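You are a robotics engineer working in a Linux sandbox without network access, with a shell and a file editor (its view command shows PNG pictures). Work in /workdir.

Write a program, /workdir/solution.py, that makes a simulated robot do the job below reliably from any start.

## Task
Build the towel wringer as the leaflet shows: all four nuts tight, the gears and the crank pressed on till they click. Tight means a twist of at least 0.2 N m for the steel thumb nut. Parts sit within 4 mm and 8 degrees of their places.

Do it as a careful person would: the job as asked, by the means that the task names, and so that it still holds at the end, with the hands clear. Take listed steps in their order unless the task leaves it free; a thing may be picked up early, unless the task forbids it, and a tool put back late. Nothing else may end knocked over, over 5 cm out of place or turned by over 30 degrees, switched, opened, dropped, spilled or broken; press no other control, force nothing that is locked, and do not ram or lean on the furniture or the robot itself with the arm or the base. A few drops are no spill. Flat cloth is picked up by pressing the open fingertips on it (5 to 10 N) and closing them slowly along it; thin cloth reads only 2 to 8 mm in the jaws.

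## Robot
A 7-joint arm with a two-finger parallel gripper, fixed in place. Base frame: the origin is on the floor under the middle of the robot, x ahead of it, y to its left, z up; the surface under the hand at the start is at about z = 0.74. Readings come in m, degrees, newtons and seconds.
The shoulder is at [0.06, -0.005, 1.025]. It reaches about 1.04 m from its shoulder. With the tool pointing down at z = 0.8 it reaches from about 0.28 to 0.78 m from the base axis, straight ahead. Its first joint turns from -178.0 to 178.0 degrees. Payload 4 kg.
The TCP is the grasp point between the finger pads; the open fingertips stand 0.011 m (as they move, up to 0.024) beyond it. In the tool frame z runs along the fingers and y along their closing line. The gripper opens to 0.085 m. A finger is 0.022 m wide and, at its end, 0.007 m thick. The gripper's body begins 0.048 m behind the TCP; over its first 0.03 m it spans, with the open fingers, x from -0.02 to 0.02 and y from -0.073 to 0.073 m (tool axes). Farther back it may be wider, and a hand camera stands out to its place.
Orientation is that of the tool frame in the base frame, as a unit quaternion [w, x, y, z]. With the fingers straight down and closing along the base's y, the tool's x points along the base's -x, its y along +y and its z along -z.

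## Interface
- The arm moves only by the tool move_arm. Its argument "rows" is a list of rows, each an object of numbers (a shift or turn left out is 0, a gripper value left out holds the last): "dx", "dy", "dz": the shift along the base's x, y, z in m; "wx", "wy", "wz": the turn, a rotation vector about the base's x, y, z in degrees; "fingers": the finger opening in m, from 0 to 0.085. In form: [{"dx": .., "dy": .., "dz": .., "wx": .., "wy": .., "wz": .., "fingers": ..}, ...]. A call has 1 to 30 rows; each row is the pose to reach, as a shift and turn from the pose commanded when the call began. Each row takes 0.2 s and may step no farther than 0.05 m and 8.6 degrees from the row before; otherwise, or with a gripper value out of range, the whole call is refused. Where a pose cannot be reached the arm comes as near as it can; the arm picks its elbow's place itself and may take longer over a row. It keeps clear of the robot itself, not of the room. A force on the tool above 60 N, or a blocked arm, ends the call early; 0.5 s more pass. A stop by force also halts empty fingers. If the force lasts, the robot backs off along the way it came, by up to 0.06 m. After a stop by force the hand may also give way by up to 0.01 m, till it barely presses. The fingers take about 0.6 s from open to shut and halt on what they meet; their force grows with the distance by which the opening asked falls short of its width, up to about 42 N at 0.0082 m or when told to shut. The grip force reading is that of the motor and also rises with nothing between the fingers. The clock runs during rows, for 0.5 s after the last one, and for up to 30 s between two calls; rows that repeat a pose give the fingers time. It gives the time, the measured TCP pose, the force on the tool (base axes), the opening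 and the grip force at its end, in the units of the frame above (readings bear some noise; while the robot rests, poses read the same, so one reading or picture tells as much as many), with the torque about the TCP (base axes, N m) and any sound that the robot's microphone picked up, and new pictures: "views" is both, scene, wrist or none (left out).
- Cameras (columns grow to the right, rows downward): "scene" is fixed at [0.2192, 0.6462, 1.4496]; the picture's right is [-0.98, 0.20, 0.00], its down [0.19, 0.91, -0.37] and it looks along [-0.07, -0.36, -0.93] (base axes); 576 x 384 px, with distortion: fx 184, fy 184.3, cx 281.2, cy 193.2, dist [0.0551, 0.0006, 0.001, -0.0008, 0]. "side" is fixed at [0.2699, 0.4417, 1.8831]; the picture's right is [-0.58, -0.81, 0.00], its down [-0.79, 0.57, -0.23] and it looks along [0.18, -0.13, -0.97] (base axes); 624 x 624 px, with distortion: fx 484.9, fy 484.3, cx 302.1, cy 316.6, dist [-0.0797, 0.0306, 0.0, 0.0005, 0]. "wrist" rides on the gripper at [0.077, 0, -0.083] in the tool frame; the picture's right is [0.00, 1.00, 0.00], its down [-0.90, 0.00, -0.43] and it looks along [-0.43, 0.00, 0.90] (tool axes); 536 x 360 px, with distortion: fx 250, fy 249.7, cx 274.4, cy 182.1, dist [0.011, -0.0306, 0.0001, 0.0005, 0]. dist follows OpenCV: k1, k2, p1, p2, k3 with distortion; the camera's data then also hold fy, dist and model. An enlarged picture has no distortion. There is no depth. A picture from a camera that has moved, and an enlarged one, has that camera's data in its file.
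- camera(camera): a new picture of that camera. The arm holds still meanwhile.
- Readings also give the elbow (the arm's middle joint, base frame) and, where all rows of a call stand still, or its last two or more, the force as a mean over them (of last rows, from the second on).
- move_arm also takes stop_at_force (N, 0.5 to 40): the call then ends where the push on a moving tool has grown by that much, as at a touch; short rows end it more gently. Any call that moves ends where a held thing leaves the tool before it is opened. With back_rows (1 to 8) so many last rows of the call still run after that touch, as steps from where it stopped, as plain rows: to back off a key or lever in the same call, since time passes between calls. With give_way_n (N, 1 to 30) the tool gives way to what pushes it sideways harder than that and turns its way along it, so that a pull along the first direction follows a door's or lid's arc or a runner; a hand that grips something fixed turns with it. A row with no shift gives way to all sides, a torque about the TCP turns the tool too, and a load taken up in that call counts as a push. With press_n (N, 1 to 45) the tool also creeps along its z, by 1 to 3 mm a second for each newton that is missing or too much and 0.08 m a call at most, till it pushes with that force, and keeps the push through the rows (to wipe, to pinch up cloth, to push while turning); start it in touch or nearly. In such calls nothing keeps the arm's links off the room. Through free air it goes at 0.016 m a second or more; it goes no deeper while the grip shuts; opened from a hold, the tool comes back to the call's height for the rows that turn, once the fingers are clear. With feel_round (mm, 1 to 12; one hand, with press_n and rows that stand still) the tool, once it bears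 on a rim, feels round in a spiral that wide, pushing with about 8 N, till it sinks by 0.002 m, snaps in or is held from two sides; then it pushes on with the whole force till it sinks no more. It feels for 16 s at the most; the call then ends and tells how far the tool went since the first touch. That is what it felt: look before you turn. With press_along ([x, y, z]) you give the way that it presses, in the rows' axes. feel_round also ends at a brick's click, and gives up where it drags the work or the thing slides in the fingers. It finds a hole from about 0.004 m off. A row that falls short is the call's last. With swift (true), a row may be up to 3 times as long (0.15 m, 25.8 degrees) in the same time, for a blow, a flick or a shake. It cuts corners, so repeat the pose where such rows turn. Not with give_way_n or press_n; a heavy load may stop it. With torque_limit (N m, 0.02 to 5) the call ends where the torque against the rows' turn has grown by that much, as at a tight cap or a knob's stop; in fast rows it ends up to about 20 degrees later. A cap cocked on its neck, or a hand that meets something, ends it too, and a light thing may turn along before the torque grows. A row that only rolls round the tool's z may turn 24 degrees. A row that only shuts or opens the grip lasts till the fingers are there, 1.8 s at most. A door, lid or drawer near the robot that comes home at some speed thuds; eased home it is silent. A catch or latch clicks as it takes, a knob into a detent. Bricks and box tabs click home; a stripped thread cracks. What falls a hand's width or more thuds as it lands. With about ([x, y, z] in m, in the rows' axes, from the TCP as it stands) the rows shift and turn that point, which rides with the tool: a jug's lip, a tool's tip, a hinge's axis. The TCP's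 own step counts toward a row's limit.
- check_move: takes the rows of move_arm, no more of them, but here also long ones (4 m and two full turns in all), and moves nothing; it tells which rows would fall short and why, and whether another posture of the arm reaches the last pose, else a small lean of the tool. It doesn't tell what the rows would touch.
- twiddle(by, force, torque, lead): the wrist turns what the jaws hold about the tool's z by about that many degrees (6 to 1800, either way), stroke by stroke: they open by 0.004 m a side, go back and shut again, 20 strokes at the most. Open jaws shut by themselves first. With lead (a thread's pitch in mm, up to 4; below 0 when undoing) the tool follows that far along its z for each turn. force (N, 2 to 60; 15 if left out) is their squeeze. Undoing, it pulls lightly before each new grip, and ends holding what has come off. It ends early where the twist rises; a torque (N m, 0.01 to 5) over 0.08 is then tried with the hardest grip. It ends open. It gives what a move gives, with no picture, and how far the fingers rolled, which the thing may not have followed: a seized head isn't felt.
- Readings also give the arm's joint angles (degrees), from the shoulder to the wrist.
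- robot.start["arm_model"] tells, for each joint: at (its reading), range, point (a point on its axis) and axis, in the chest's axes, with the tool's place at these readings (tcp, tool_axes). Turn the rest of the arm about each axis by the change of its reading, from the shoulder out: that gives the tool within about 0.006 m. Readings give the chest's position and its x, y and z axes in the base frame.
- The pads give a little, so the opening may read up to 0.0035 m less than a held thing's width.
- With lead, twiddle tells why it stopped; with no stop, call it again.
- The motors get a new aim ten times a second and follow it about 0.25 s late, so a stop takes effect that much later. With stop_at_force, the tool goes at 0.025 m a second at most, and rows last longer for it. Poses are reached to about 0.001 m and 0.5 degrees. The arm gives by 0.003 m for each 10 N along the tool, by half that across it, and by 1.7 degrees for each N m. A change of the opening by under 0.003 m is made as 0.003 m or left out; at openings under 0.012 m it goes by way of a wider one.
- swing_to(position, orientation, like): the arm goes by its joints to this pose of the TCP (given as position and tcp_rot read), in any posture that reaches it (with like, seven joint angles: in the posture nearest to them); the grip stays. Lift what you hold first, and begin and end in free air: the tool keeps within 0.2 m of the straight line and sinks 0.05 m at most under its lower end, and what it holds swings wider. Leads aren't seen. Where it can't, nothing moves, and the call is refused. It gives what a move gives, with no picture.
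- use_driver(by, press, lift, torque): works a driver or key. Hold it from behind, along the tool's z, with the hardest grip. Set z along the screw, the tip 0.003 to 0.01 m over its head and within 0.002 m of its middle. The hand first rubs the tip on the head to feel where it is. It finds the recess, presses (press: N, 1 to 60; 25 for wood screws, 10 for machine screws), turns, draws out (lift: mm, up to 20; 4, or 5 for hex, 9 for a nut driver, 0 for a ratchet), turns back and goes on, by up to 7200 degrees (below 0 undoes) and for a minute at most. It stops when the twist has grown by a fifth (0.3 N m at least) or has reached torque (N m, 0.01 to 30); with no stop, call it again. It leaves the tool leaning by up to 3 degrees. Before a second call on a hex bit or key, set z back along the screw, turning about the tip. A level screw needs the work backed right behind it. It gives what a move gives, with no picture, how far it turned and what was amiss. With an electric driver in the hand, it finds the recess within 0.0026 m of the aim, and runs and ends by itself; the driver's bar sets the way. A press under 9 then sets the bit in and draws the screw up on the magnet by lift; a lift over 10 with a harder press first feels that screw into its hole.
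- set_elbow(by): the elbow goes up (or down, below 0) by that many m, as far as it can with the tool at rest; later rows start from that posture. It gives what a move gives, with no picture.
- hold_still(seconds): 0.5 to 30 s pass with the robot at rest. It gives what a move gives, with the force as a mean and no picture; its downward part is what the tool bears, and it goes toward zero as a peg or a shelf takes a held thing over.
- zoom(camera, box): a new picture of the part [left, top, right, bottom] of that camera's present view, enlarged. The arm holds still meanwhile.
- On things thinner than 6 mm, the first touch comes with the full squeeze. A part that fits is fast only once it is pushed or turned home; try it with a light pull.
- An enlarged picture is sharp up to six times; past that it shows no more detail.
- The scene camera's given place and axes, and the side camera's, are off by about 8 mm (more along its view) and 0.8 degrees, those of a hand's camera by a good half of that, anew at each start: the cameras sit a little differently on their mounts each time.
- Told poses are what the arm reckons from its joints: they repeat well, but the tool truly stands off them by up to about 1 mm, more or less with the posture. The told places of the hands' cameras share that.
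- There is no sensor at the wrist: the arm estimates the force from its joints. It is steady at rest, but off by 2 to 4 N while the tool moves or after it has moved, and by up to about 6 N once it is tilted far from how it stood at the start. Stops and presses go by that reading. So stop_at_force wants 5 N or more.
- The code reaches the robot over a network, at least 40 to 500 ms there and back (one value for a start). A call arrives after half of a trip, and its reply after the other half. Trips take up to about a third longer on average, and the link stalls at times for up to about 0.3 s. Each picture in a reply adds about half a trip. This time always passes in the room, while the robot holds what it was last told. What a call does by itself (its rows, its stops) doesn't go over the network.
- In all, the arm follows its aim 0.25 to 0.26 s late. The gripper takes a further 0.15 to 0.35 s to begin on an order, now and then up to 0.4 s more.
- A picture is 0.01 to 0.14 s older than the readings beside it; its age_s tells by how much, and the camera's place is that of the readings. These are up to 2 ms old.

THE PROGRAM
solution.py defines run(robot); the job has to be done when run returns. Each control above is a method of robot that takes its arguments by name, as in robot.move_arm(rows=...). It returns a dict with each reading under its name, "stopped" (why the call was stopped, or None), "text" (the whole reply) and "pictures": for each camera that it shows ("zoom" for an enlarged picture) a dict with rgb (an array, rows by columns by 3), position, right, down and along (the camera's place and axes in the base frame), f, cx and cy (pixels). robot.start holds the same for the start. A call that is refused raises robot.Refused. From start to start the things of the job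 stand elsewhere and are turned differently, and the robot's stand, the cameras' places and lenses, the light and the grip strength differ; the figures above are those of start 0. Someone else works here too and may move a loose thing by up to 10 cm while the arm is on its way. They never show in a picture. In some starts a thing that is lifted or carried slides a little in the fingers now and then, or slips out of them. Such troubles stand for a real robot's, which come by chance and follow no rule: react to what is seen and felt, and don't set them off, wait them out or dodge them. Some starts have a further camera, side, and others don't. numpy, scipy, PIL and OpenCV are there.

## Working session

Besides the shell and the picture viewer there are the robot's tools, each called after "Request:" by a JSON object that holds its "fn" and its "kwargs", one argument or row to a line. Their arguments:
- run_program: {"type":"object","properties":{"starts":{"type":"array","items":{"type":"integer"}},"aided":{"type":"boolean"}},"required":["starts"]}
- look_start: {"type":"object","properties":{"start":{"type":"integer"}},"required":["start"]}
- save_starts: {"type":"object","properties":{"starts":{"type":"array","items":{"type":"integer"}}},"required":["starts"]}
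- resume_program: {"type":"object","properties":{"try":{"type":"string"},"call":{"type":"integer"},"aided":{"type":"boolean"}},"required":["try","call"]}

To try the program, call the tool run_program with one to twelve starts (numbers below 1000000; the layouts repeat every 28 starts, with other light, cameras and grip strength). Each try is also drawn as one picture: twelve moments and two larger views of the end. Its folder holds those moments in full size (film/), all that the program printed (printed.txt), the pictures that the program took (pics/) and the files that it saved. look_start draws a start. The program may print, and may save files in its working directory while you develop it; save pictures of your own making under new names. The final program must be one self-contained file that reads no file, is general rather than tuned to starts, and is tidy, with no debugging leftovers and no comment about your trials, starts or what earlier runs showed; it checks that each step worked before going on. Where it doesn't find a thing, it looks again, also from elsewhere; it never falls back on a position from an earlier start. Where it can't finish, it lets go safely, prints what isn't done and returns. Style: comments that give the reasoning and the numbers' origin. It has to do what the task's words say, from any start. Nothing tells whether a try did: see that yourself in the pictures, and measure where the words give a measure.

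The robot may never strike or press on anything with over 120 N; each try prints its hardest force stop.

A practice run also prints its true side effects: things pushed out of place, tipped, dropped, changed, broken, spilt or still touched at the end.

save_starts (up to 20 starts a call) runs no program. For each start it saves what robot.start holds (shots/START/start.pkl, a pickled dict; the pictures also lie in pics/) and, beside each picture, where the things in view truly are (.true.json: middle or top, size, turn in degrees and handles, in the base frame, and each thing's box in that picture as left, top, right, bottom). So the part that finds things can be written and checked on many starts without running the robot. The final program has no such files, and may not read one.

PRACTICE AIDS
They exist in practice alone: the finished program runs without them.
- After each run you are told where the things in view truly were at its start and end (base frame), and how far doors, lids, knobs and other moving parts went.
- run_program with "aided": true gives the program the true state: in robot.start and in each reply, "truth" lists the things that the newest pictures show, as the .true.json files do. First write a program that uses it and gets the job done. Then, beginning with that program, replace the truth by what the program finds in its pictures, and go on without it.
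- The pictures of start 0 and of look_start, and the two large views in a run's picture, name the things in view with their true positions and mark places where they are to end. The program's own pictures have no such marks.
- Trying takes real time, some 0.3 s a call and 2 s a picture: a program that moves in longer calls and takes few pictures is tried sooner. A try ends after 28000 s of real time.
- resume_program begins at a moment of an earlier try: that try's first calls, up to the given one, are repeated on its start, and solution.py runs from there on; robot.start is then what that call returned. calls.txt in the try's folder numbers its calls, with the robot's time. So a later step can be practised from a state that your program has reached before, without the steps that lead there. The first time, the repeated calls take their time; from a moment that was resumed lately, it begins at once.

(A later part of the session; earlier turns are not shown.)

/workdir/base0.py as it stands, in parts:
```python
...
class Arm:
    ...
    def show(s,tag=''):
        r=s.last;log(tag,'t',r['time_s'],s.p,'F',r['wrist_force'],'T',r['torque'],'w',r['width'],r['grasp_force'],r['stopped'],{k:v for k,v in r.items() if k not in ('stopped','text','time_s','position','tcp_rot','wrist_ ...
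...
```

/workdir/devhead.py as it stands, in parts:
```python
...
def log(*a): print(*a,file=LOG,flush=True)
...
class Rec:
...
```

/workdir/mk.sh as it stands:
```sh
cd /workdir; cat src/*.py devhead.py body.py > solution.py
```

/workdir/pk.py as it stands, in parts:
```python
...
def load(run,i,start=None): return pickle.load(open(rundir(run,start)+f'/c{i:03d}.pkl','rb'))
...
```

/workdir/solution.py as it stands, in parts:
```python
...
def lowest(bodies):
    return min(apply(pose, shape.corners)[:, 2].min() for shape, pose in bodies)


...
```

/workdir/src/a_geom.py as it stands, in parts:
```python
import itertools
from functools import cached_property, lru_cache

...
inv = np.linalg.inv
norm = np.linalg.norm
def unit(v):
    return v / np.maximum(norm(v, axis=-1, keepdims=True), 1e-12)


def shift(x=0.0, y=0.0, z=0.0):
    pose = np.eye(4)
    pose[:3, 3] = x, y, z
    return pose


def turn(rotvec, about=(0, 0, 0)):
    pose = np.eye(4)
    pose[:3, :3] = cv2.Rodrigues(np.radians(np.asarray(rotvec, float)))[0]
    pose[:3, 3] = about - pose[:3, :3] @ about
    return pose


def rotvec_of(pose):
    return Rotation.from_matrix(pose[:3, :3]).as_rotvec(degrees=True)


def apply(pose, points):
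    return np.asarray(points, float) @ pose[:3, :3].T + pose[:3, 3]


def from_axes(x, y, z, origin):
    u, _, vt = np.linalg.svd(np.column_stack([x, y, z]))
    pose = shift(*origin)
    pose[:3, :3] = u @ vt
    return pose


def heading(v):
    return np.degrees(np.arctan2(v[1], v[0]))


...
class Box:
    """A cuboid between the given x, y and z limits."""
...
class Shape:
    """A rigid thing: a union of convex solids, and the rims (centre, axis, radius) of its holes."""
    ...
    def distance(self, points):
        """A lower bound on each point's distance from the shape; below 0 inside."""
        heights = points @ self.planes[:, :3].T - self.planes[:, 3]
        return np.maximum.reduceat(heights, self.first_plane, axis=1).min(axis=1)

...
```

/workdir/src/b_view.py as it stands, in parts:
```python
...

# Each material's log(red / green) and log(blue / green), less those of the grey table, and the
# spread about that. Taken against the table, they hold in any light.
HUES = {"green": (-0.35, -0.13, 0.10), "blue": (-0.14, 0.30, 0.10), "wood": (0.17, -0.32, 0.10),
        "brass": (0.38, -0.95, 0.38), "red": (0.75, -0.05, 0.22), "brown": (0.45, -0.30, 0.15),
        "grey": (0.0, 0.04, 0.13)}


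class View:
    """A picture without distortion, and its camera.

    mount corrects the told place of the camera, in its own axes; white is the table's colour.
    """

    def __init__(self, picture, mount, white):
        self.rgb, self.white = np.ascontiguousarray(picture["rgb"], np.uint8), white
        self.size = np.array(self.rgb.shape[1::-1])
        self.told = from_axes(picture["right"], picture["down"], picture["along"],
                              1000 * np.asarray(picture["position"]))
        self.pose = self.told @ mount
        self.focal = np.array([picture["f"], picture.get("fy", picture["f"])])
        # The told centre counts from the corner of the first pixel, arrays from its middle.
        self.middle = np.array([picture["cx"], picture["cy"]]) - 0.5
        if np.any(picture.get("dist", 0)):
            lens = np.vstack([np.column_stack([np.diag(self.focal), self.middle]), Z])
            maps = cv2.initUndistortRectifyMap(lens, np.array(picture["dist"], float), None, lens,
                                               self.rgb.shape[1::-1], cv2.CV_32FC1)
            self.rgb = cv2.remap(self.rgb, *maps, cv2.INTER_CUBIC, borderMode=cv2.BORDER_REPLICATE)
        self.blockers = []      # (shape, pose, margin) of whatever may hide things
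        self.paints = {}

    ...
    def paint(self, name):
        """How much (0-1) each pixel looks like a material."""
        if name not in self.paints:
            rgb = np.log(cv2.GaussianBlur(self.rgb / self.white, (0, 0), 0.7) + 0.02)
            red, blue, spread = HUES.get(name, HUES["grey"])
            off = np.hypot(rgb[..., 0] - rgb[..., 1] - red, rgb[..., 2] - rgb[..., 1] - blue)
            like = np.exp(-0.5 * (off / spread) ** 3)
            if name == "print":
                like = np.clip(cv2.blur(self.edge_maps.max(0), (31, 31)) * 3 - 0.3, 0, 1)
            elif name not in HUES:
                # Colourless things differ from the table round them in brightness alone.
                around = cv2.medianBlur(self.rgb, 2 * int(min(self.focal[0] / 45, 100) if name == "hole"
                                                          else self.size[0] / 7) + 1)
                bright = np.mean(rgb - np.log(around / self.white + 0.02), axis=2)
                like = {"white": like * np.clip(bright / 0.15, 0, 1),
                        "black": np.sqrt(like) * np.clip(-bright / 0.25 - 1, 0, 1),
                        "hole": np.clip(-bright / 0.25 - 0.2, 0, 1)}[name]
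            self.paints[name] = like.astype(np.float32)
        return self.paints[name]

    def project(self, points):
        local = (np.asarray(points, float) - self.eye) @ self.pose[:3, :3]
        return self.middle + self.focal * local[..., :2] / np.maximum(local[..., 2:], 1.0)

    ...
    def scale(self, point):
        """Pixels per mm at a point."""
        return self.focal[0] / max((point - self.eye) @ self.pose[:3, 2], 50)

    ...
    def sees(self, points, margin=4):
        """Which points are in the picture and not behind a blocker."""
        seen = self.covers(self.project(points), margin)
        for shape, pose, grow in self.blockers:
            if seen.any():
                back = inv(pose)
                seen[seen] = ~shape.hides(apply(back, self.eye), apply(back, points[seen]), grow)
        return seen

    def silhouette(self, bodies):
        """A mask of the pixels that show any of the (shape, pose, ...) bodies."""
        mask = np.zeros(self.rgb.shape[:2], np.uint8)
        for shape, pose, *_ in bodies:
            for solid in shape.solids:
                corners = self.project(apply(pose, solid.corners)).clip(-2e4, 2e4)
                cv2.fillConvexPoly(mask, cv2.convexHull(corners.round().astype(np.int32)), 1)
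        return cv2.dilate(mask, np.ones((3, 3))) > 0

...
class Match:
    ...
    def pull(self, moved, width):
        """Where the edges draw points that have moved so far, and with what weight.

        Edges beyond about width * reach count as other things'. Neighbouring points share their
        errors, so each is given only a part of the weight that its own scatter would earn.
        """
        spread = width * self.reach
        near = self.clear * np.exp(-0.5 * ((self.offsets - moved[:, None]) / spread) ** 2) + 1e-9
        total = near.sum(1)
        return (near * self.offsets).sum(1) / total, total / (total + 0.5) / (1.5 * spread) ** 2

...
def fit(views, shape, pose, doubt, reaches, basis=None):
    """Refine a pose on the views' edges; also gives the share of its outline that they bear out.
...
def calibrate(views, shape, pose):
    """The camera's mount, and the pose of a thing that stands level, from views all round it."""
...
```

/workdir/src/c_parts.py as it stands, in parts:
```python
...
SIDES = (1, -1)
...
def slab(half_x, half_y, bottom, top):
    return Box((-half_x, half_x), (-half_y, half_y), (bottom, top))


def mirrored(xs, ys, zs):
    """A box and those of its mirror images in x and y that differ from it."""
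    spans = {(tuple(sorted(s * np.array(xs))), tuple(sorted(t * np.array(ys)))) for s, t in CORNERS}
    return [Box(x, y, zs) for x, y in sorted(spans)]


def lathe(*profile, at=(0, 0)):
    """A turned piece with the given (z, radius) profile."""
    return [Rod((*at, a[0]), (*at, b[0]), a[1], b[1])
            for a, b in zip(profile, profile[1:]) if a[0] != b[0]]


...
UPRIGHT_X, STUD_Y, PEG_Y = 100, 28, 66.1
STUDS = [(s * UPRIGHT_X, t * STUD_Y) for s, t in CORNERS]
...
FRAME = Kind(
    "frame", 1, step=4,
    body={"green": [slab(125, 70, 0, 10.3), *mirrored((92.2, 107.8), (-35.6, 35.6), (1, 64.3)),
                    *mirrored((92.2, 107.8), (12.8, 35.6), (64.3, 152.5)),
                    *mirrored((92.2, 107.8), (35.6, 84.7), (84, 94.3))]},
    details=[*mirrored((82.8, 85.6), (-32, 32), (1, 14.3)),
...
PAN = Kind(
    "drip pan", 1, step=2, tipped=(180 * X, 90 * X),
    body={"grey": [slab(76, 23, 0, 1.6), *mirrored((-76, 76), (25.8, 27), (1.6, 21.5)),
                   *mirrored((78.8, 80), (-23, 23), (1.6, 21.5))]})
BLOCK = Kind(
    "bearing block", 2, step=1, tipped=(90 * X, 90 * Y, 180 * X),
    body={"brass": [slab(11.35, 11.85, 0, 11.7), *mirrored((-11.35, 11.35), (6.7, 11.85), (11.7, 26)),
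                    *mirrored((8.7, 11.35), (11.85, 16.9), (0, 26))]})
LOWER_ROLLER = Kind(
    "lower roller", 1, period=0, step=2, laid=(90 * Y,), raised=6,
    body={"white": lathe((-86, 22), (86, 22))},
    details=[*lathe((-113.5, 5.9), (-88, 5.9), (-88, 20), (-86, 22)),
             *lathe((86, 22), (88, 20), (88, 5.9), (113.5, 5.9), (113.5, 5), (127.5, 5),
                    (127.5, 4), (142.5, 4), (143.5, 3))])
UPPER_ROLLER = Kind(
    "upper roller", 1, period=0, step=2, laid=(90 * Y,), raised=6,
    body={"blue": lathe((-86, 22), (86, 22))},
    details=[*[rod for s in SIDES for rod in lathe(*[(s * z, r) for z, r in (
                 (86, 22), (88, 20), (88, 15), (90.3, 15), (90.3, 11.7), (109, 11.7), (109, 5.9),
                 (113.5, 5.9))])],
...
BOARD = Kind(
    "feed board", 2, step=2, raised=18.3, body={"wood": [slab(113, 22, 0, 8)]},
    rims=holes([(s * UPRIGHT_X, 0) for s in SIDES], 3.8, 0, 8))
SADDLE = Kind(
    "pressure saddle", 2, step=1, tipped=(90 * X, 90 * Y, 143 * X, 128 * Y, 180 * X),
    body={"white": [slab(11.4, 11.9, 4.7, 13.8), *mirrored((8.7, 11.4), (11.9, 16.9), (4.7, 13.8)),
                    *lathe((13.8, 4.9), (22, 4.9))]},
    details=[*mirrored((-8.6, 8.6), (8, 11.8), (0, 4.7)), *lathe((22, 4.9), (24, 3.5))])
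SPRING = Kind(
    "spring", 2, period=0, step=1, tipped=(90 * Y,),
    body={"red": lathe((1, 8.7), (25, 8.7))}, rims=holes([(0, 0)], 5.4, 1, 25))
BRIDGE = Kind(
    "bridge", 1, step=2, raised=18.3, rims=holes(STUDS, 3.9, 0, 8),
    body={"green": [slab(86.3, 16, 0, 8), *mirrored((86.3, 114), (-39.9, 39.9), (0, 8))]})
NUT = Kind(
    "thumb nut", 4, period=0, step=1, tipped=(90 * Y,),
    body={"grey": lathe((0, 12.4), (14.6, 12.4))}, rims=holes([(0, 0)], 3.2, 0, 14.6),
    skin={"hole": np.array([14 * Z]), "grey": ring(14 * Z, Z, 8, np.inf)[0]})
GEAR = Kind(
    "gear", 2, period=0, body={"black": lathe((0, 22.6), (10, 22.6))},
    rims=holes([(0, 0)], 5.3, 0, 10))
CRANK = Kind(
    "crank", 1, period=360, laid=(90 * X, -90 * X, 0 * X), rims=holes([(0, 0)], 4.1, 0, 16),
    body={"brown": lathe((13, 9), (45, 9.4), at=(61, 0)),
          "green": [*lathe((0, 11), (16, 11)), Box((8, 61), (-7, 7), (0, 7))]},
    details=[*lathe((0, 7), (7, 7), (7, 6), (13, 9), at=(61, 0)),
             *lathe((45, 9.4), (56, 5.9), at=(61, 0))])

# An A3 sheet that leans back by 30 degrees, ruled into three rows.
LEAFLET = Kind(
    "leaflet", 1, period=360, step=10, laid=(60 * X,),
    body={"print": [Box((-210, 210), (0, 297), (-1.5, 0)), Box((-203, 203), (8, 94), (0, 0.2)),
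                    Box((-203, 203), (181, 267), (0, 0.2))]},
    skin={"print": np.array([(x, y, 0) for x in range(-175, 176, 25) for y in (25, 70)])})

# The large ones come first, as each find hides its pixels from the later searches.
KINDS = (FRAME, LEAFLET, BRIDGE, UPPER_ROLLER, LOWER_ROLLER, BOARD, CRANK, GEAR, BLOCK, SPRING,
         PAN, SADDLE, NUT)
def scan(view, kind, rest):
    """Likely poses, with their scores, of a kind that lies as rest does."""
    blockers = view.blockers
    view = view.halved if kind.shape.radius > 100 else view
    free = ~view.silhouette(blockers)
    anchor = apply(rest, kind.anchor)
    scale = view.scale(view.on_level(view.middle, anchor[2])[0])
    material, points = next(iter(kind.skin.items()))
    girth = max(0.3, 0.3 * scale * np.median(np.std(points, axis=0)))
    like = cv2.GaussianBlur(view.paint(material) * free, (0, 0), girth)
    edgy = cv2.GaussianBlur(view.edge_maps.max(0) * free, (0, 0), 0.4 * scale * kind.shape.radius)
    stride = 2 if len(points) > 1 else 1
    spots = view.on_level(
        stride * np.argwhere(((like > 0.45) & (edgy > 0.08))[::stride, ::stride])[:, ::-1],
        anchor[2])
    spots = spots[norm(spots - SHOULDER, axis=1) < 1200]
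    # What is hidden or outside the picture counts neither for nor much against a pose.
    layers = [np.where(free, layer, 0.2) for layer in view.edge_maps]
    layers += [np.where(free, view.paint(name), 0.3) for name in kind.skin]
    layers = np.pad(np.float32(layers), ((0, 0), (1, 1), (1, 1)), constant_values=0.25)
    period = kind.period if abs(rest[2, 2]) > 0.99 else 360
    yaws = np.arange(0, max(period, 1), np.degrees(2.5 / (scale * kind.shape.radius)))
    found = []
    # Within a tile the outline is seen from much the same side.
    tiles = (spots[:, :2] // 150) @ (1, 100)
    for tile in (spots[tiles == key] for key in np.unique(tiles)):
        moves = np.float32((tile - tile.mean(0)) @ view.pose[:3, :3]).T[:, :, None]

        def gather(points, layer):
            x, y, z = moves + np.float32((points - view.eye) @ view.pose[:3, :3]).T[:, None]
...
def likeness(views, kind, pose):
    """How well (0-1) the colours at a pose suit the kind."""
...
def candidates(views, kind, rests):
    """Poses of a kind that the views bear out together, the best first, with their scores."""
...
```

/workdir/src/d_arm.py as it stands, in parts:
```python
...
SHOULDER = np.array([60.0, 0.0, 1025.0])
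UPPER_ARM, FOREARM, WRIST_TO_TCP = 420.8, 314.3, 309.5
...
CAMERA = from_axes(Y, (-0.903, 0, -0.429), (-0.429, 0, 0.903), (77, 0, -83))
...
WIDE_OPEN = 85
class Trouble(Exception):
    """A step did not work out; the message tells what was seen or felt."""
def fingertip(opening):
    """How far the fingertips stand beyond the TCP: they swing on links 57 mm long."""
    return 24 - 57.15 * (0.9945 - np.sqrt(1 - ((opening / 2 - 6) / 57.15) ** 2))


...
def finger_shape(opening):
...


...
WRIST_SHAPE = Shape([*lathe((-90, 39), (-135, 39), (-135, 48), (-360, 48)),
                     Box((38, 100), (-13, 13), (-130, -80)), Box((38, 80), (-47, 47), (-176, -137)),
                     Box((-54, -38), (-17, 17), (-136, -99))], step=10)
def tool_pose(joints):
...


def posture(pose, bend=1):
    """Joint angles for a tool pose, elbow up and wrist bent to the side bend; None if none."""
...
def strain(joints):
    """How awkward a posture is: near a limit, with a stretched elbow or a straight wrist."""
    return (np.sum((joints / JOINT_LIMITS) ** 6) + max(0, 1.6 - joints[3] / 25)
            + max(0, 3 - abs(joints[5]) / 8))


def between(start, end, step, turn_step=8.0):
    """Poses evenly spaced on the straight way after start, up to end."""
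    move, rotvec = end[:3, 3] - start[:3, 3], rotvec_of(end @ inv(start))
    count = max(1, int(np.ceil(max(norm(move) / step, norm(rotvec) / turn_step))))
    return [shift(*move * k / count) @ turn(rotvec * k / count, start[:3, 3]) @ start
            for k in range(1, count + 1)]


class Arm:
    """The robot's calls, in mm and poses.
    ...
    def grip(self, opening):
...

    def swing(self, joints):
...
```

View /workdir/m.jpg

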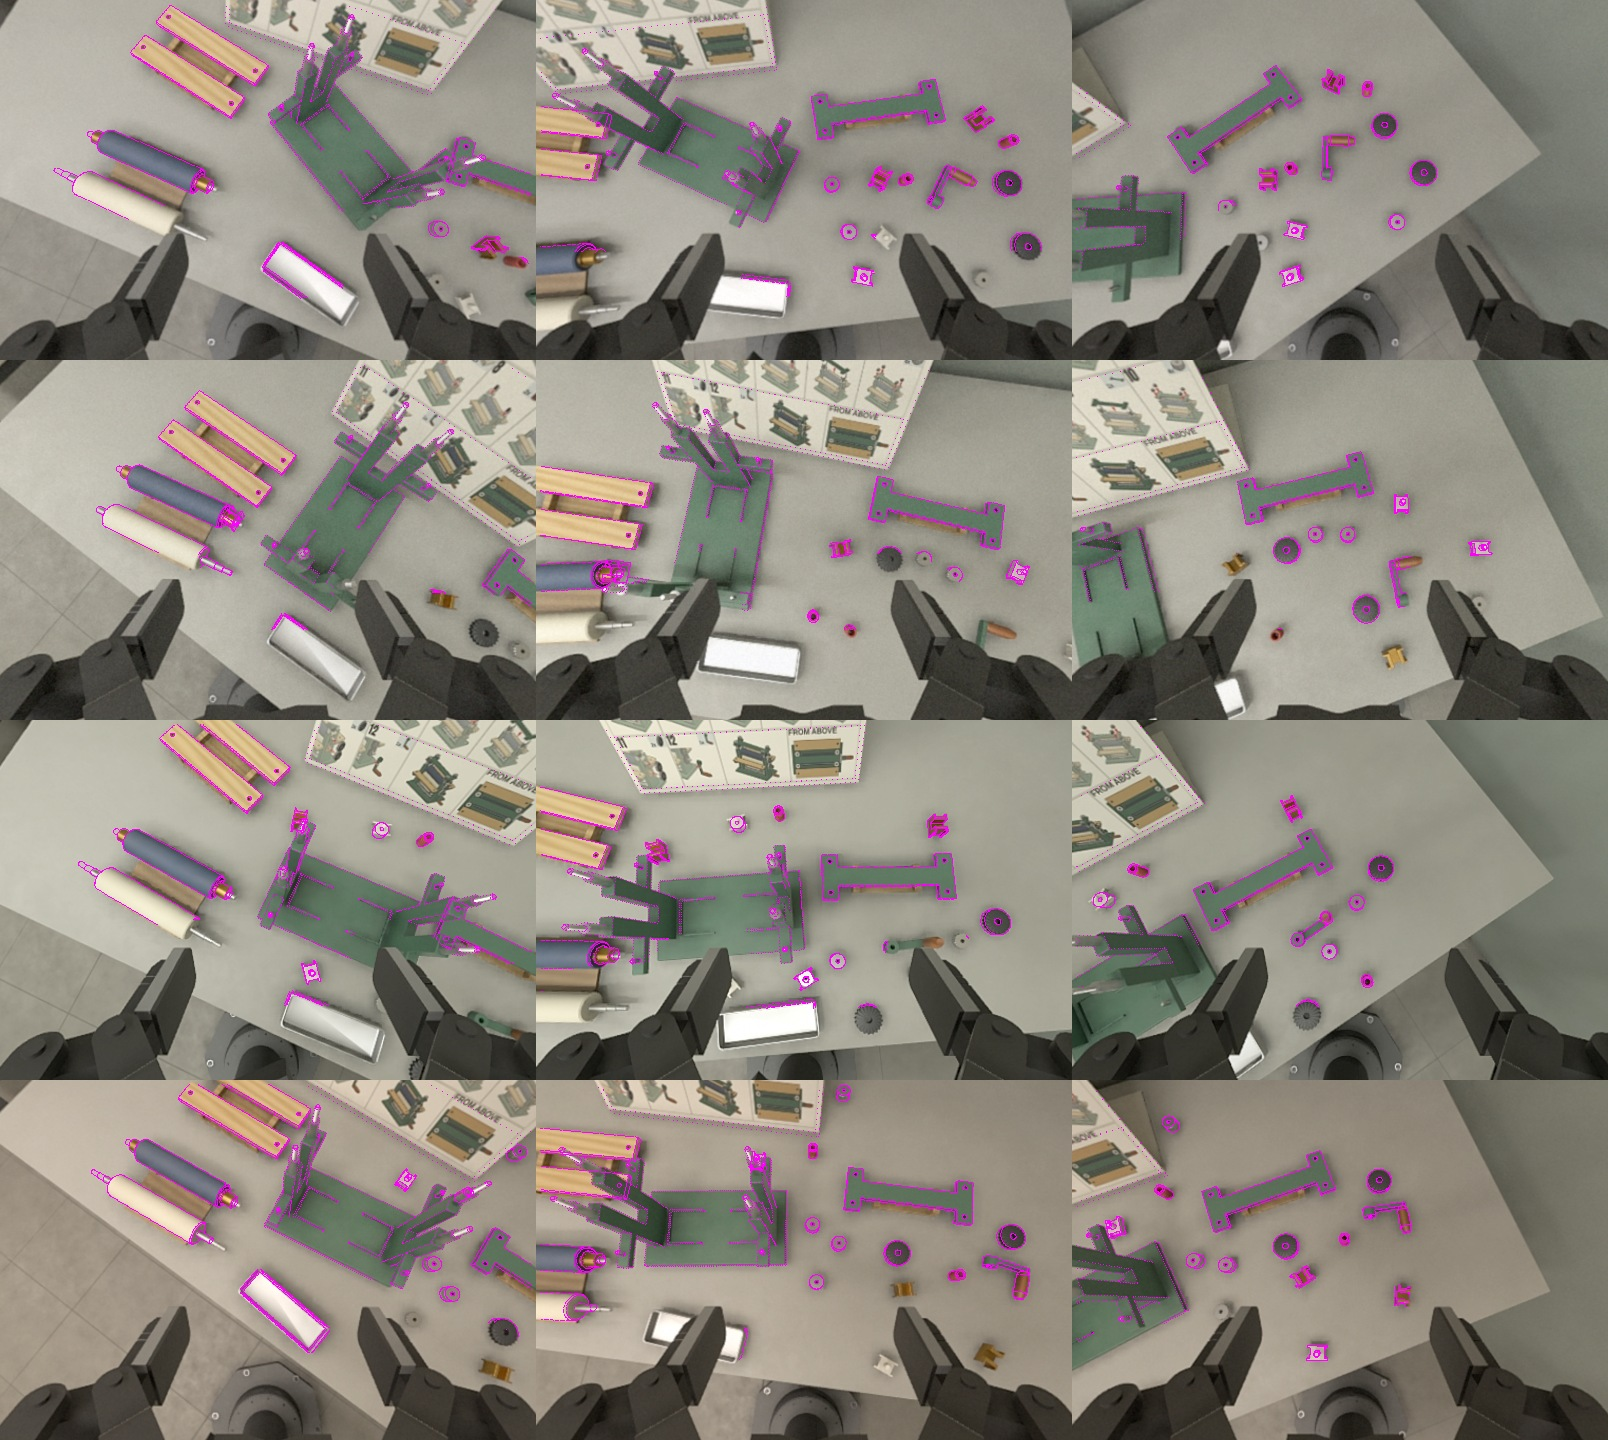

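```bash
cd /workdir && python - <<'E'
s=open('/workdir/src/b_view.py').read()
old=s[s.index("# Each material's log"):s.index("class View:")]
s=s.replace(old,'''# Each material's log(red / green) and log(blue / green), less those of the grey table, and the
# spread about that. Taken against the table, they hold in light of any colour.
HUES = {"green": (-0.35, -0.13, 0.09), "blue": (-0.14, 0.30, 0.09), "wood": (0.17, -0.32, 0.09),
        "brass": (0.32, -0.80, 0.25), "red": (0.75, -0.05, 0.17), "brown": (0.45, -0.30, 0.13),
        "grey": (-0.01, 0.04, 0.13)}


''')
old=s[s.index("            red, blue, spread = HUES"):s.index('            if name == "print":')]
s=s.replace(old,'''            *hue, spread = HUES.get(name, HUES["grey"])
            seen = rgb[..., ::2] - rgb[..., 1:2]
            depth = np.clip(seen @ hue / np.dot(hue, hue), 0.7, 1.6)    # paler in glare
            like = np.exp(-0.5 * (norm(seen - depth[..., None] * hue, axis=2) / spread) ** 3)
''')
s=s.replace('''        self.blockers = []      # (shape, pose, margin) of whatever may hide things
''','''        self.hand = []          # (shape, pose) of the fingers and of what they hold
        self.blockers = []      # (shape, pose) of whatever else may hide things
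''')
s=s.replace('''        for shape, pose, grow in self.blockers:''','''        for shape, pose in self.hand + self.blockers:''').replace("points[seen]), grow)","points[seen]), 1.0)")
s=s.replace("any of the (shape, pose, ...) bodies","any of the (shape, pose) bodies").replace("for shape, pose, *_ in bodies","for shape, pose in bodies")
s=s.replace('''errors, so each is given only a part of the weight that its own scatter would earn.''','''errors, so a whole outline is weighed like 40 points.''')
s=s.replace('''        return (near * self.offsets).sum(1) / total, total / (total + 0.5) / (1.5 * spread) ** 2''','''        weight = total / (total + 0.5) / spread ** 2 * 40 / (len(total) + 40)
        return (near * self.offsets).sum(1) / total, weight''')
open('/workdir/src/b_view.py','w').write(s)
s=open('/workdir/src/c_parts.py').read()
s=s.replace("    blockers = view.blockers\n","    blockers = view.hand + view.blockers\n")
s=s.replace('''# An A3 sheet''','''# The rollers look alike end for end but for these shaft ends, which take the gears.
SHAFT_ENDS = {LOWER_ROLLER: Shape(lathe((128, 4), (143, 4)), step=1),
              UPPER_ROLLER: Shape(lathe((115, 5), (124, 5)), step=1)}

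# An A3 sheet''')
s=s.replace('''# The large ones come first''','''# What stays on the table, in the axes of the thing that it bears.
FIXTURES = {
    LEAFLET: Shape([Box((-210, 210), (0, 297), (-120, -2))], step=10),
    BRIDGE: Shape([slab(60, 24, -18, -14), *mirrored((47, 60), (-24, 24), (-14, 0))], step=4),
    BOARD: Shape([slab(70, 24, -18, -14), *mirrored((57, 70), (-38, 38), (-14, 0))], step=4),
    **dict.fromkeys(SHAFT_ENDS, Shape([Box((14, 28), (-40, 40), (-68, 68))], step=4))}

# The large ones come first''')
s=s.replace("    period = kind.period if abs(rest[2, 2]) > 0.99 else 360\n","    period = kind.period if abs(rest[2, 2]) > 0.99 else 360 if kind.period else 180\n")
open('/workdir/src/c_parts.py','w').write(s)
s=open('/workdir/src/d_arm.py').read()
s=s.replace('''def between(start''','''def best_posture(pose):
    """The posture with the wrist bent the usual way, else the other one, else None."""
    usual = posture(pose)
    return posture(pose, -1) if usual is None else usual


def between(start''')
s=s.replace("+ max(0, 3 - abs(joints[5]) / 8))","+ max(0, 3 - abs(joints[5]) / 8) + 0.5 * (joints[5] < 0))")
open('/workdir/src/d_arm.py','w').write(s)
E
cat > src/e_scene.py <<'E'


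# ---------------------------------------------------------------------------------------------
# What stands where, and the ways between.
# ---------------------------------------------------------------------------------------------

class Thing:
    def __init__(self, kind, pose):
        self.kind, self.pose = kind, pose
        self.built_in = None        # its pose in the frame's axes, once it is there

    @property
    def centre(self):
        return apply(self.pose, self.kind.shape.centre)


def gap(bodies, others, enough=30.0):
    """The least distance between two lists of (shape, pose), up to enough."""
    for first, second in itertools.product(bodies, others):
        apart = norm(apply(first[1], first[0].centre) - apply(second[1], second[0].centre))
        if apart < first[0].radius + second[0].radius + max(enough, 0):
            for (shape, pose), (other, other_pose) in ((first, second), (second, first)):
                points = apply(inv(pose) @ other_pose, other.feelers)
                near = np.all(np.abs(points - shape.centre) < shape.half + max(enough, 0), axis=1)
                if near.any():
                    enough = min(enough, shape.distance(points[near]).min())
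    return enough


def lowest(bodies):
    return min(apply(pose, shape.corners)[:, 2].min() for shape, pose in bodies)


def hand_bodies(pose, opening):
    return [(finger_shape(round(opening)), pose), (WRIST_SHAPE, pose)]


def around_shoulder(bearing, radius, height):
    return apply(turn(bearing * Z), (radius, 0, height)) + SHOULDER * (1, 1, 0)


def from_shoulder(point):
    """A point's bearing and level distance from the shoulder."""
    return heading(point - SHOULDER), norm((point - SHOULDER)[:2])


def looking(eye, target, roll=0):
    """The tool pose for a look from eye at target; unrolled, the camera is on the far side."""
    along = unit(target - eye)
    right = unit(np.cross(np.cross(along, np.cross(eye - SHOULDER, Z)), along))
    return from_axes(right, np.cross(along, right), along, eye) @ turn(roll * Z) @ inv(CAMERA)


def raised(pose, height, bend):
    """The posture for a pose taken up to a height, and in or out as far as the arm needs."""
    wrist = apply(pose, -WRIST_TO_TCP * Z)
    out = unit((wrist - SHOULDER) * (1, 1, 0))
    for way in (0, -10, -25, 25, -50, 50, -90, 90, -150):
        joints = posture(shift(*way * out) @ shift(z=max(0, height - pose[2, 3])) @ pose, bend)
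        if joints is not None:
            return joints
    return None


class Scene:
    def __init__(self):
        self.table = 740.0
        self.things = []
        self.fixtures = []      # (shape, pose) of the racks and of the leaflet's prop
        self.frame = None

    def of(self, kind):
        return [thing for thing in self.things if thing.kind is kind]

    def bodies(self, *left_out):
        return [(thing.kind.shape, thing.pose) for thing in self.things if thing not in left_out]

    def move(self, thing, pose):
        thing.pose = pose
        for other in self.things:
            if thing is self.frame and other.built_in is not None:
                other.pose = pose @ other.built_in

    def room(self, bodies, *left_out, enough=30.0):
        """How far some bodies keep from the table and from all on it, up to enough."""
        return gap(bodies, self.bodies(*left_out) + self.fixtures,
                   min(enough, lowest(bodies) - self.table))
E
cat > src/f_grasp.py <<'E'


# ---------------------------------------------------------------------------------------------
# Where the parts go, and how to hold them for it.
# ---------------------------------------------------------------------------------------------

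class Seat:
    """A part's place in the frame's axes; the gears are at the frame's +x end.

    The part comes in against the direction out, and can first catch on something entry mm from
    home. Where the hand can't follow it all the way, it may slide the last drop mm by itself.
    """

    def __init__(self, kind, pose, entry, drop=0, out=Z):
        self.kind, self.pose, self.entry, self.drop, self.out = kind, pose, entry, drop, out


LOWER_SHAFT, UPPER_SHAFT = shift(z=82) @ turn(90 * Y), shift(z=126) @ turn(90 * Y)

# In the leaflet's order. The heights are the parts' sizes added up.
SEATS = [Seat(PAN, shift(z=10.3), 4),
         *[Seat(BLOCK, shift(s * UPRIGHT_X, 0, 64.3), 88.2, drop=24) for s in SIDES],
         Seat(LOWER_ROLLER, LOWER_SHAFT, 30),
         *[Seat(BOARD, shift(0, s * PEG_Y, 94.3), 13.7) for s in SIDES],
         Seat(UPPER_ROLLER, UPPER_SHAFT, 36),
         *[Seat(SADDLE, shift(s * UPRIGHT_X, 0, 134), 18.5, drop=10) for s in SIDES],
         *[Seat(SPRING, shift(s * UPRIGHT_X, 0, 146.8), 10.2) for s in SIDES],
         Seat(BRIDGE, shift(z=180), 22),
         *[Seat(NUT, shift(*at, 188), 14) for at in STUDS],
         Seat(GEAR, shift(113.5) @ LOWER_SHAFT, 30, out=X),
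         Seat(GEAR, shift(113.5) @ UPPER_SHAFT, 11, out=X),
         Seat(CRANK, shift(127.5) @ LOWER_SHAFT, 16, out=X)]

Grasp = namedtuple("Grasp", "pose width point cost")    # pose: the tool's, in the part's axes
Plan = namedtuple("Plan", "cost grasp pick place")      # pick, place: (part's pose, play, drop)


def pinches(point, closing, approach, width, depths, cost=0.0, leans=range(-180, 180, 15),
            lean_cost=0.02):
    """Grasps round a point: leaning about the closing line, with the tips depths beyond it."""
    grasps = []
    for side, lean, (rank, depth) in itertools.product(SIDES, leans, enumerate(depths)):
        pose = (from_axes(np.cross(side * closing, approach), side * closing, approach, point)
                @ turn(lean * Y) @ shift(z=depth - fingertip(width)))
        grasps.append(Grasp(pose, width, np.array(point, float),
                            cost + 0.5 * rank + lean_cost * min(abs(lean), 60)))
    return grasps


def bar_pinches(middle, along, approach, width, depths, offsets, rolls=(0,)):
    """Grasps across a long part, best near its middle and with one end in the camera's view."""
    grasps = []
    for offset, roll in itertools.product(offsets, rolls):
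        rolled = apply(turn(roll * along), approach)
        for grasp in pinches(middle + offset * along, np.cross(rolled, along), rolled, width, depths,
                             abs(offset) / 30 + abs(roll) / 3, range(-50, 51, 10), 0.01):
            ends = apply(inv(grasp.pose @ CAMERA), middle + np.outer(SIDES, 110 * along))
            shown = np.any(np.abs(ends[:, 1]) < 0.66 * ends[:, 2])
            grasps.append(grasp._replace(cost=grasp.cost + 2 * (not shown)))
    return grasps


GRASPS = {
    PAN: bar_pinches(11 * Z, X, -Z, 54, (2, -2), (0, 15, 30)),
    BLOCK: (pinches(13 * Z, X, -Z, 23, (-2, 4)) + pinches(13 * Z, Y, -Z, 34, (4, -2), 1)
            + pinches(13 * Z, Z, X, 26, (4, -2), 1)),
    LOWER_ROLLER: bar_pinches(3 * Z, Z, X, 44, (12, 7), (0, 10, -10)),
    UPPER_ROLLER: bar_pinches(0 * Z, Z, X, 44, (12, 7), (0, 10, -10)),
    BOARD: bar_pinches(4 * Z, X, -Z, 44, (8, 5, 2, -1), (0, 20, 35, 90),
                       (0, 6, -6, 12, -12, 18, -18, 24, -24, 28, -28)),
    SADDLE: pinches(9.3 * Z, X, -Z, 23, (2, -1)) + pinches(9.3 * Z, Y, -Z, 34, (4, -1), 1),
    SPRING: pinches(13 * Z, X, -Z, 17.5, (3, -1)),
    BRIDGE: bar_pinches(4 * Z, X, -Z, 32, (8, 5, 2, -1), (0, 15, 28)),
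    NUT: pinches(7.3 * Z, X, -Z, 25.5, (3, 0, -3)),
    GEAR: pinches(5 * Z, X, -Z, 45, (3, 0, -2, -4)),
    CRANK: (pinches(8 * Z, Y, -Z, 22, (5, 1)) + pinches(18 * Z, X, -Z, 22, (4, 1), 1)
            + pinches(61 * X + 28 * Z, X, -Z, 18.5, (4, 0), 1)),
}


def likes(kind, pose):
    """The poses in which a kind looks the same as in this one."""
    return [pose @ turn(angle * Z) for angle in range(0, 360, kind.period or 10)]


def reaches(poses, grasp, steepest):
    """(effort, part's pose) for those of the poses at which the arm can hold the grasp."""
    found = []
    for pose in poses:
        tool = pose @ grasp.pose
        if tool[2, 2] < steepest:
            joints = best_posture(tool)
            if joints is not None:
                found.append((strain(joints) + 1 + tool[2, 2] + 3 * abs(tool[2, 1]), pose))
    return sorted(found, key=lambda item: item[0])


def finger_play(scene, thing, pose, grasp, way, plays):
    """By how much the fingers can be open at a grasp and on the way from it; None if not at all."""
    for play in plays:
        opening = grasp.width + play
        tool = pose @ grasp.pose
        if (scene.room(hand_bodies(tool, grasp.width), thing, enough=2) >= 1.2
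                and gap(hand_bodies(tool, opening), [(thing.kind.shape, pose)], 2) >= 0.5
                and all(scene.room(hand_bodies(shift(*share * way) @ tool, opening), thing,
                                   enough=2) >= 1.2 for share in (0, 0.1, 0.25, 0.6, 1))):
            return play
    return None


def plan_move(scene, thing, start, goal, seat=None):
    """The best Plan to take a thing from start to goal (its seat, or a place on the table)."""
    kind = thing.kind
    out = scene.frame.pose[:3, :3] @ seat.out if seat else Z
    starts, goals = likes(kind, start), likes(kind, goal)
    options = []
    for grasp in GRASPS[kind]:
        # A nut is turned about the tool's z; the crank is pushed on by its hub.
        if seat and (kind is NUT and grasp.pose[2, 2] > -0.999 or kind is CRANK and grasp.point[0]):
            continue
        picks = reaches(starts, grasp, -0.45)
        places = reaches(goals, grasp, -0.45 * out[2] + 0.01) if picks else []
        if places:
            options.append((grasp.cost + picks[0][0] + places[0][0], grasp, picks, places))

    def first_pick(grasp, picks):
        for effort, pose in picks:
            back = -60 * (pose @ grasp.pose)[:3, 2]
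            if best_posture(shift(*back) @ pose @ grasp.pose) is not None:
                play = finger_play(scene, thing, pose, grasp, back, (14, 9, 5))
                if play:
                    yield effort + (14 - play) / 8, (pose, play, 0)

    def first_place(grasp, places):
        way = out * (seat.entry + 30 if seat else 40)
        for effort, pose in places:
            if best_posture(shift(*way) @ pose @ grasp.pose) is not None:
                for drop in range(0, (seat.drop if seat else 0) + 1, 2):
                    play = finger_play(scene, thing, shift(z=drop) @ pose, grasp, way, (8,))
                    if play:
                        yield effort + drop / 12, (pose, play, drop)

    best = None
    for hope, grasp, picks, places in sorted(options, key=lambda item: item[0]):
        if best and hope > best.cost - 0.2:
            break
        pick = min(itertools.islice(first_pick(grasp, picks), 4), key=lambda p: p[0], default=None)
        place = pick and next(first_place(grasp, places), None)
        if place and (not best or grasp.cost + pick[0] + place[0] < best.cost):
            best = Plan(grasp.cost + pick[0] + place[0], grasp, pick[1], place[1])
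    return best
E
cat > src/g_look.py <<'E'


# ---------------------------------------------------------------------------------------------
# Getting about and finding things.
# ---------------------------------------------------------------------------------------------

ON_TABLE = (5, 5, 0.7, 0.3, 0.3, 8)     # doubt about the pose of a thing that lies level
SURE = 0.22                             # edge support times colour likeness that counts as seen


class Scout:
    """Moves the hand through free air, and keeps the scene up to date with the hand's camera."""

    def __init__(self, robot):
        self.robot, self.arm, self.scene = robot, Arm(robot), Scene()
        self.held, self.hold = None, None       # the thing in the fingers, and its pose there
        self.mount = np.eye(4)
        picture = robot.camera(camera="wrist")["pictures"]["wrist"]
        # Above the fingers, most of the first picture is table.
        self.white = np.median(picture["rgb"][60:240].reshape(-1, 3), axis=0)
        self.lens = View(picture, self.mount, self.white)
        self.camera = inv(self.arm.pose) @ self.lens.told

    def passable(self, poses, margin):
        for pose in poses:
            bodies = hand_bodies(pose, self.arm.opening)
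            if self.held:
                bodies.append((self.held.kind.shape, pose @ self.hold))
            if self.scene.room(bodies, self.held, enough=margin) < margin:
                return False
        return True

    def travel(self, goal):
        """Go up, over and down to a pose, no higher than the things on the way ask for."""
        arm, joints = self.arm, best_posture(goal)
        if joints is None:
            raise Trouble("a pose is out of reach")
        if np.abs(joints - arm.joints).max() < 30 and self.passable(between(arm.aim, goal, 12), 3):
            return self.freely(arm.move(goal))
        for height in self.scene.table + np.arange(70, 520, 30):
            up = raised(arm.aim, height, np.sign(arm.joints[5]) or 1)
            over = raised(goal, height, np.sign(joints[5]))
            if height <= arm.aim[2, 3]:
                up, above = arm.joints, arm.aim
            elif up is not None:
                above = tool_pose(up)
            if up is None or over is None:
                continue
            postures = np.linspace(up, over, 2 + int(np.abs(over - up).max() / 2.5))
            poses = [tool_pose(joints) for joints in postures]
            if (self.passable(poses, 18) and self.passable(between(arm.aim, above, 12), 1)
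                    and self.passable(between(poses[-1], goal, 12), 1)):
                break
        else:
            raise Trouble("there is no free way")
        if above is not arm.aim:
            self.freely(arm.move(above))
        # A swing goes straight in the joints, as was checked, only if it neither strays nor dips.
        stray = np.array([pose[:3, 3] for pose in poses])
        stray -= np.linspace(stray[0], stray[-1], len(stray))
        pieces = 1 + int(np.sqrt(max(norm(stray, axis=1).max() / 150, -stray[:, 2].min() / 35)))
        for joints in np.linspace(up, over, pieces + 1)[1:]:
            self.freely(arm.swing(joints))
        if norm((goal - arm.aim)[:3, 3]) > 2:
            self.freely(arm.move(goal, step=20))

    @staticmethod
    def freely(stopped):
        if stopped:
            raise Trouble(f"a move through free air ended early ({stopped})")

    def pixel_of(self, point):
        self.lens.pose = self.arm.pose @ self.camera @ self.mount
        self.lens.hand = hand_bodies(self.arm.pose, self.arm.opening)[:1]
        return self.lens.project(point)

    def picture(self, target=None, radius=0):
        """A new view; with a target, enlarged to radius mm round it (six times at most)."""
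        if target is None:
            picture = self.robot.camera(camera="wrist")["pictures"]["wrist"]
        else:
            middle, size = self.pixel_of(target), self.lens.size
            half = np.minimum(max(30, radius * self.lens.scale(target)) * size / size[1], size / 2)
            middle = np.clip(middle, half, size - half)
            box = np.r_[middle - half, middle + half].tolist()
            picture = self.robot.zoom(camera="wrist", box=box)["pictures"]["zoom"]
        view = View(picture, self.mount, self.white)
        view.hand = hand_bodies(self.arm.pose, self.arm.opening)[:1]
        return view

    def past(self, views, *left_out):
        """The views, knowing that all things but those left out may hide something."""
        for view in views:
            view.blockers = self.scene.bodies(*left_out)
        return views

    def overview(self, bearing, radius=470):
        """A view of the table from 440 mm above it, where the hand clears all that stands there."""
        eye = around_shoulder(bearing, radius, self.scene.table + 440)
        return looking(eye, around_shoulder(bearing, radius + 70, self.scene.table))

    def find_frame(self):
        """Find the frame, and calibrate the camera's mount and the table's height on it."""
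        guesses, rest = [], shift(z=self.scene.table)
        self.arm.grip(WIDE_OPEN)
        for count, bearing in enumerate((-10, 25, 60, 95, -45, -80)):
            self.freely(self.arm.swing(posture(self.overview(bearing))))
            view = self.picture()
            guesses += [(score * likeness([view], FRAME, pose), pose)
                        for score, pose in scan(view, FRAME, rest)]
            score, pose = max(guesses, key=lambda item: item[0], default=(0, None))
            log("frame", score)
            if count >= 2 and score > 0.12:
                break
        else:
            raise Trouble("the frame is not to be seen")
        middle = apply(pose, 110 * Z)
        bearing, radius = from_shoulder(middle)
        views = []
        for aside, nearer, roll in ((24, 90, 0), (0, 80, 75), (0, 30, 0), (-24, 90, 0), (0, 80, -75)):
            eye = around_shoulder(bearing + aside, max(420, radius - nearer), self.scene.table + 420)
            joints = posture(looking(eye, middle, roll))
            if joints is not None:
                self.freely(self.arm.swing(joints))
                views += [self.picture(apply(pose, (s * UPRIGHT_X, 0, 120)), 95) for s in SIDES]
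        self.mount, pose = calibrate(views, FRAME.shape, pose)
        pose, support = fit(views, FRAME.shape, pose, (1, 1, 1, 0.02, 0.02, 1), (1,))
        log("mount", self.mount[:3, 3], rotvec_of(self.mount), pose[:3, 3], heading(pose[:, 0]), support, len(views))
        if support < SURE:
            raise Trouble("the frame does not look as expected")
        self.scene.table, self.scene.frame = pose[2, 3], Thing(FRAME, pose)
        self.scene.things.append(self.scene.frame)

    def close_up(self, thing, views=(), doubt=ON_TABLE, reaches=(5, 3, 2, 1.2, 0.8)):
        """Fit a thing in a new enlarged view and the given ones: its pose, score and all views."""
        kind = thing.kind
        views = self.past([*views, self.picture(thing.centre, kind.shape.radius + 6)], thing)
        if kind is CRANK:
            doubt = np.maximum(doubt, (0, 0, 0, 3, 3, 0))       # it lies on its hub and handle
        pose, _ = fit(views, kind.shape, thing.pose, doubt, reaches)
        _, support = fit(views[-1:], kind.shape, pose, doubt, ())
        log("close_up", kind.name, pose[:3, 3], (pose - thing.pose)[:3, 3], rotvec_of(pose @ inv(thing.pose)), "%.2f %.2f" % (support, likeness(views[-1:], kind, pose)))
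        return pose, support * likeness(views[-1:], kind, pose), views

    def confirm(self, thing, stands):
        """Check a guess in an enlarged view from that one of the (tool pose, view) stands which
        shows it best; if it holds, the thing gets its refined pose."""
        outline = apply(thing.pose, thing.kind.shape.corners)

        def merit(stand):
            return (stand[1].sees(outline, 10).mean() - norm(stand[1].eye - thing.centre) / 1500
                    + 0.03 * (norm((stand[0] - self.arm.pose)[:3, 3]) < 5))

        stand = max(stands, key=merit)[0]
        if norm((stand - self.arm.pose)[:3, 3]) > 5:
            self.travel(stand)
        thing.pose, score, views = self.close_up(thing)
        if score > SURE and thing.kind in SHAFT_ENDS:
            end, ways = SHAFT_ENDS[thing.kind], [thing.pose, thing.pose @ turn(180 * X)]
            shown = [fit([self.picture(apply(way, end.centre), 30)], end, way, [0.3] * 6, (1,))[1]
                     for way in ways]
            log("ends", np.array(shown))
            thing.pose = ways[int(np.argmax(shown))]
            return max(shown) > SURE
        return score > SURE

    def search(self, kinds, stands, fallen=False):
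        """Add to the scene those missing things of the kinds that the stands' views show."""
        scene = self.scene
        for kind in kinds:
            if len(scene.of(kind)) == kind.count:
                continue
            rests = [shift(z=scene.table) @ rest for rest in kind.laid + kind.rests * fallen]
            tried = []
            for score, pose in candidates(self.past([view for _, view in stands]), kind, rests):
                thing = Thing(kind, pose)
                if (score < 0.15 or len(scene.of(kind)) == kind.count
                        or sum(norm(thing.centre - centre) < 15 for centre in tried) > 1
                        or gap([(kind.shape, pose)], scene.bodies(), 1) < -2
                        or any(norm(thing.centre - other.centre) < 12 for other in scene.things)):
                    continue
                tried.append(thing.centre)
                log("candidate", kind.name, "%.2f" % score, thing.centre)
                if score > 0.3 if kind is LEAFLET else self.confirm(thing, stands):
                    scene.things.append(thing)
                    if kind in FIXTURES and not fallen:
                        scene.fixtures.append((FIXTURES[kind], thing.pose))

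    def missing(self, kinds=KINDS):
        return [kind for kind in kinds if len(self.scene.of(kind)) < kind.count]

    def survey(self, kinds=KINDS, fallen=False):
        """Look over the whole table for what is missing, then again from farther out."""
        bearing, radius = from_shoulder(self.scene.frame.centre)
        rounds = ([(aside, 450) for aside in (-66, -44, -22, 0, 22, 44)]
                  + [(aside, radius + 60) for aside in (16, -16)],
                  [(aside, 580) for aside in (-55, -30, -5, 10, 35)]
                  + [(aside, 400) for aside in (66, 33, -11, -55, -90)])
        for places in rounds:
            if self.missing(kinds):
                stands = []
                for aside, out in places:
                    self.travel(self.overview(bearing + aside, out))
                    stands.append((self.arm.pose, self.picture()))
                self.search(kinds, stands, fallen)
E
sed -i 's/^from functools/from collections import namedtuple\nfrom functools/' src/a_geom.py
cat >> devhead.py <<'E'
import base64, io, zlib
NAMED={k.name:k for k in KINDS};NAMED.update({'fx'+k.name:s for k,s in FIXTURES.items()});NAMED.update({'seat%d'%i:s for i,s in enumerate(SEATS)})
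def dump_state(w):
    class P(pickle.Pickler):
        def persistent_id(s,o):
            if o is w.robot:return 'robot'
            if isinstance(o,type) and globals().get(o.__name__) is o and o.__module__==Thing.__module__:return 'cls'+o.__name__
            for n,k in NAMED.items():
                if k is o:return n
    w.lens.rgb=None
    b=io.BytesIO();P(b).dump(w);return base64.b64encode(zlib.compress(b.getvalue())).decode()
def load_state(s,robot):
    class U(pickle.Unpickler):
        def persistent_load(s,n):return robot if n=='robot' else globals()[n[3:]] if n.startswith('cls') else NAMED[n]
    return U(io.BytesIO(zlib.decompress(base64.b64decode(s)))).load()
def checkpoint(w,tag):
    open('state_%s.txt'%tag,'w').write('%d %s'%(w.robot.n,dump_state(w)));log('== checkpoint',tag,'call',w.robot.n,'real %.0f'%(time.time()-w.robot.t0))
E
cat > body.py <<'E'
def run(robot):
    robot=Rec(robot);w=Scout(robot)
    try:
        w.find_frame();w.survey();log('missing',[k.name for k in w.missing()]);checkpoint(w,'survey')
    except Exception: log(traceback.format_exc())
E
sh mk.sh; python -c "exec(open('solution.py').read())"
```

```text
(no output)
```

Request:
{"fn": "run_program", "kwargs": {
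  "starts": [26,0],
  "aided": true
}}

```text
start 26: the program ran to its end; ended at 256 s after 121 calls; force stops 0; side effects: none; picture: runs/011_start26/film.png
truly, at the start (base frame, m): wringer frame middle [0.503, 0.093, 0.841], turned -92.0 degrees; drip pan middle [0.352, 0.093, 0.751], turned -87.0 degrees; bearing block middle [0.546, -0.446, 0.753], turned -106.0 degrees; pressure saddle middle [0.331, -0.244, 0.752], turned -72.0 degrees; coil spring middle [0.485, -0.069, 0.753], turned 155.0 degrees; bearing block middle [0.412, -0.097, 0.753], turned 33.0 degrees; pressure saddle middle [0.475, -0.403, 0.752], turned -67.0 degrees; coil spring middle [0.307, -0.387, 0.753], turned -80.0 degrees; lower roller middle [0.35, 0.385, 0.768], turned 161.0 degrees; upper roller middle [0.429, 0.367, 0.768], turned 160.0 degrees; feed board middle [0.537, 0.37, 0.762], turned -90.0 degrees; feed board middle [0.613, 0.37, 0.762], turned -90.0 degrees; bridge middle [0.645, -0.269, 0.762], turned -94.0 degrees; steel thumb nut middle [0.555, -0.139, 0.747], turned 75.0 degrees; steel thumb nut middle [0.459, -0.187, 0.747], turned 35.0 degrees; steel thumb nut middle [0.315, -0.045, 0.747], turned 164.0 degrees
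truly, at the end (base frame, m): wringer frame middle [0.503, 0.093, 0.841], turned -92.0 degrees; drip pan middle [0.352, 0.093, 0.751], turned -87.0 degrees; bearing block middle [0.546, -0.446, 0.753], turned -106.0 degrees; pressure saddle middle [0.331, -0.244, 0.752], turned -72.0 degrees; coil spring middle [0.485, -0.069, 0.753], turned 155.0 degrees; bearing block middle [0.412, -0.097, 0.753], turned 33.0 degrees; pressure saddle middle [0.475, -0.403, 0.752], turned -67.0 degrees; coil spring middle [0.307, -0.387, 0.753], turned -80.0 degrees; lower roller middle [0.35, 0.385, 0.768], turned 161.0 degrees; upper roller middle [0.429, 0.367, 0.768], turned 160.0 degrees; feed board middle [0.537, 0.37, 0.762], turned -90.0 degrees; feed board middle [0.613, 0.37, 0.762], turned -90.0 degrees; bridge middle [0.645, -0.269, 0.762], turned -94.0 degrees; steel thumb nut middle [0.555, -0.139, 0.747], turned 75.0 degrees; steel thumb nut middle [0.459, -0.187, 0.747], turned 35.0 degrees; steel thumb nut middle [0.315, -0.045, 0.747], turned 164.0 degrees

start 0: the program ran to its end; ended at 218 s after 104 calls; force stops 0; side effects: none; picture: runs/011_start0/film.png
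truly, at the start (base frame, m): wringer frame middle [0.519, 0.271, 0.841], turned -86.0 degrees; drip pan middle [0.367, 0.27, 0.751], turned -93.0 degrees; bearing block middle [0.7, 0.202, 0.753], turned -109.0 degrees; pressure saddle middle [0.469, -0.231, 0.752], turned -8.0 degrees; coil spring middle [0.813, 0.032, 0.753], turned -100.0 degrees; bearing block middle [0.567, -0.268, 0.753], turned 157.0 degrees; pressure saddle middle [0.545, -0.018, 0.752], turned -16.0 degrees; coil spring middle [0.44, -0.183, 0.753], turned 49.0 degrees; lower roller middle [0.4, 0.602, 0.768], turned 167.0 degrees; upper roller middle [0.48, 0.591, 0.768], turned 166.0 degrees; feed board middle [0.581, 0.591, 0.762], turned -93.0 degrees; feed board middle [0.657, 0.587, 0.762], turned -93.0 degrees; bridge middle [0.665, -0.05, 0.762], turned -90.0 degrees; steel thumb nut middle [0.46, -0.055, 0.747], turned 31.0 degrees; steel thumb nut middle [0.724, 0.028, 0.747], turned 6.0 degrees; steel thumb nut middle [0.411, 0.021, 0.747], turned 117.0 degrees
truly, at the end (base frame, m): wringer frame middle [0.519, 0.271, 0.841], turned -86.0 degrees; drip pan middle [0.367, 0.27, 0.751], turned -93.0 degrees; bearing block middle [0.7, 0.202, 0.753], turned -109.0 degrees; pressure saddle middle [0.469, -0.231, 0.752], turned -8.0 degrees; coil spring middle [0.813, 0.032, 0.753], turned -100.0 degrees; bearing block middle [0.567, -0.268, 0.753], turned 157.0 degrees; pressure saddle middle [0.545, -0.018, 0.752], turned -16.0 degrees; coil spring middle [0.44, -0.183, 0.753], turned 49.0 degrees; lower roller middle [0.4, 0.602, 0.768], turned 167.0 degrees; upper roller middle [0.48, 0.591, 0.768], turned 166.0 degrees; feed board middle [0.581, 0.591, 0.762], turned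 -93.0 degrees; feed board middle [0.657, 0.587, 0.762], turned -93.0 degrees; bridge middle [0.665, -0.05, 0.762], turned -90.0 degrees; steel thumb nut middle [0.46, -0.055, 0.747], turned 31.0 degrees; steel thumb nut middle [0.724, 0.028, 0.747], turned 6.0 degrees; steel thumb nut middle [0.411, 0.021, 0.747], turned 117.0 degrees
```

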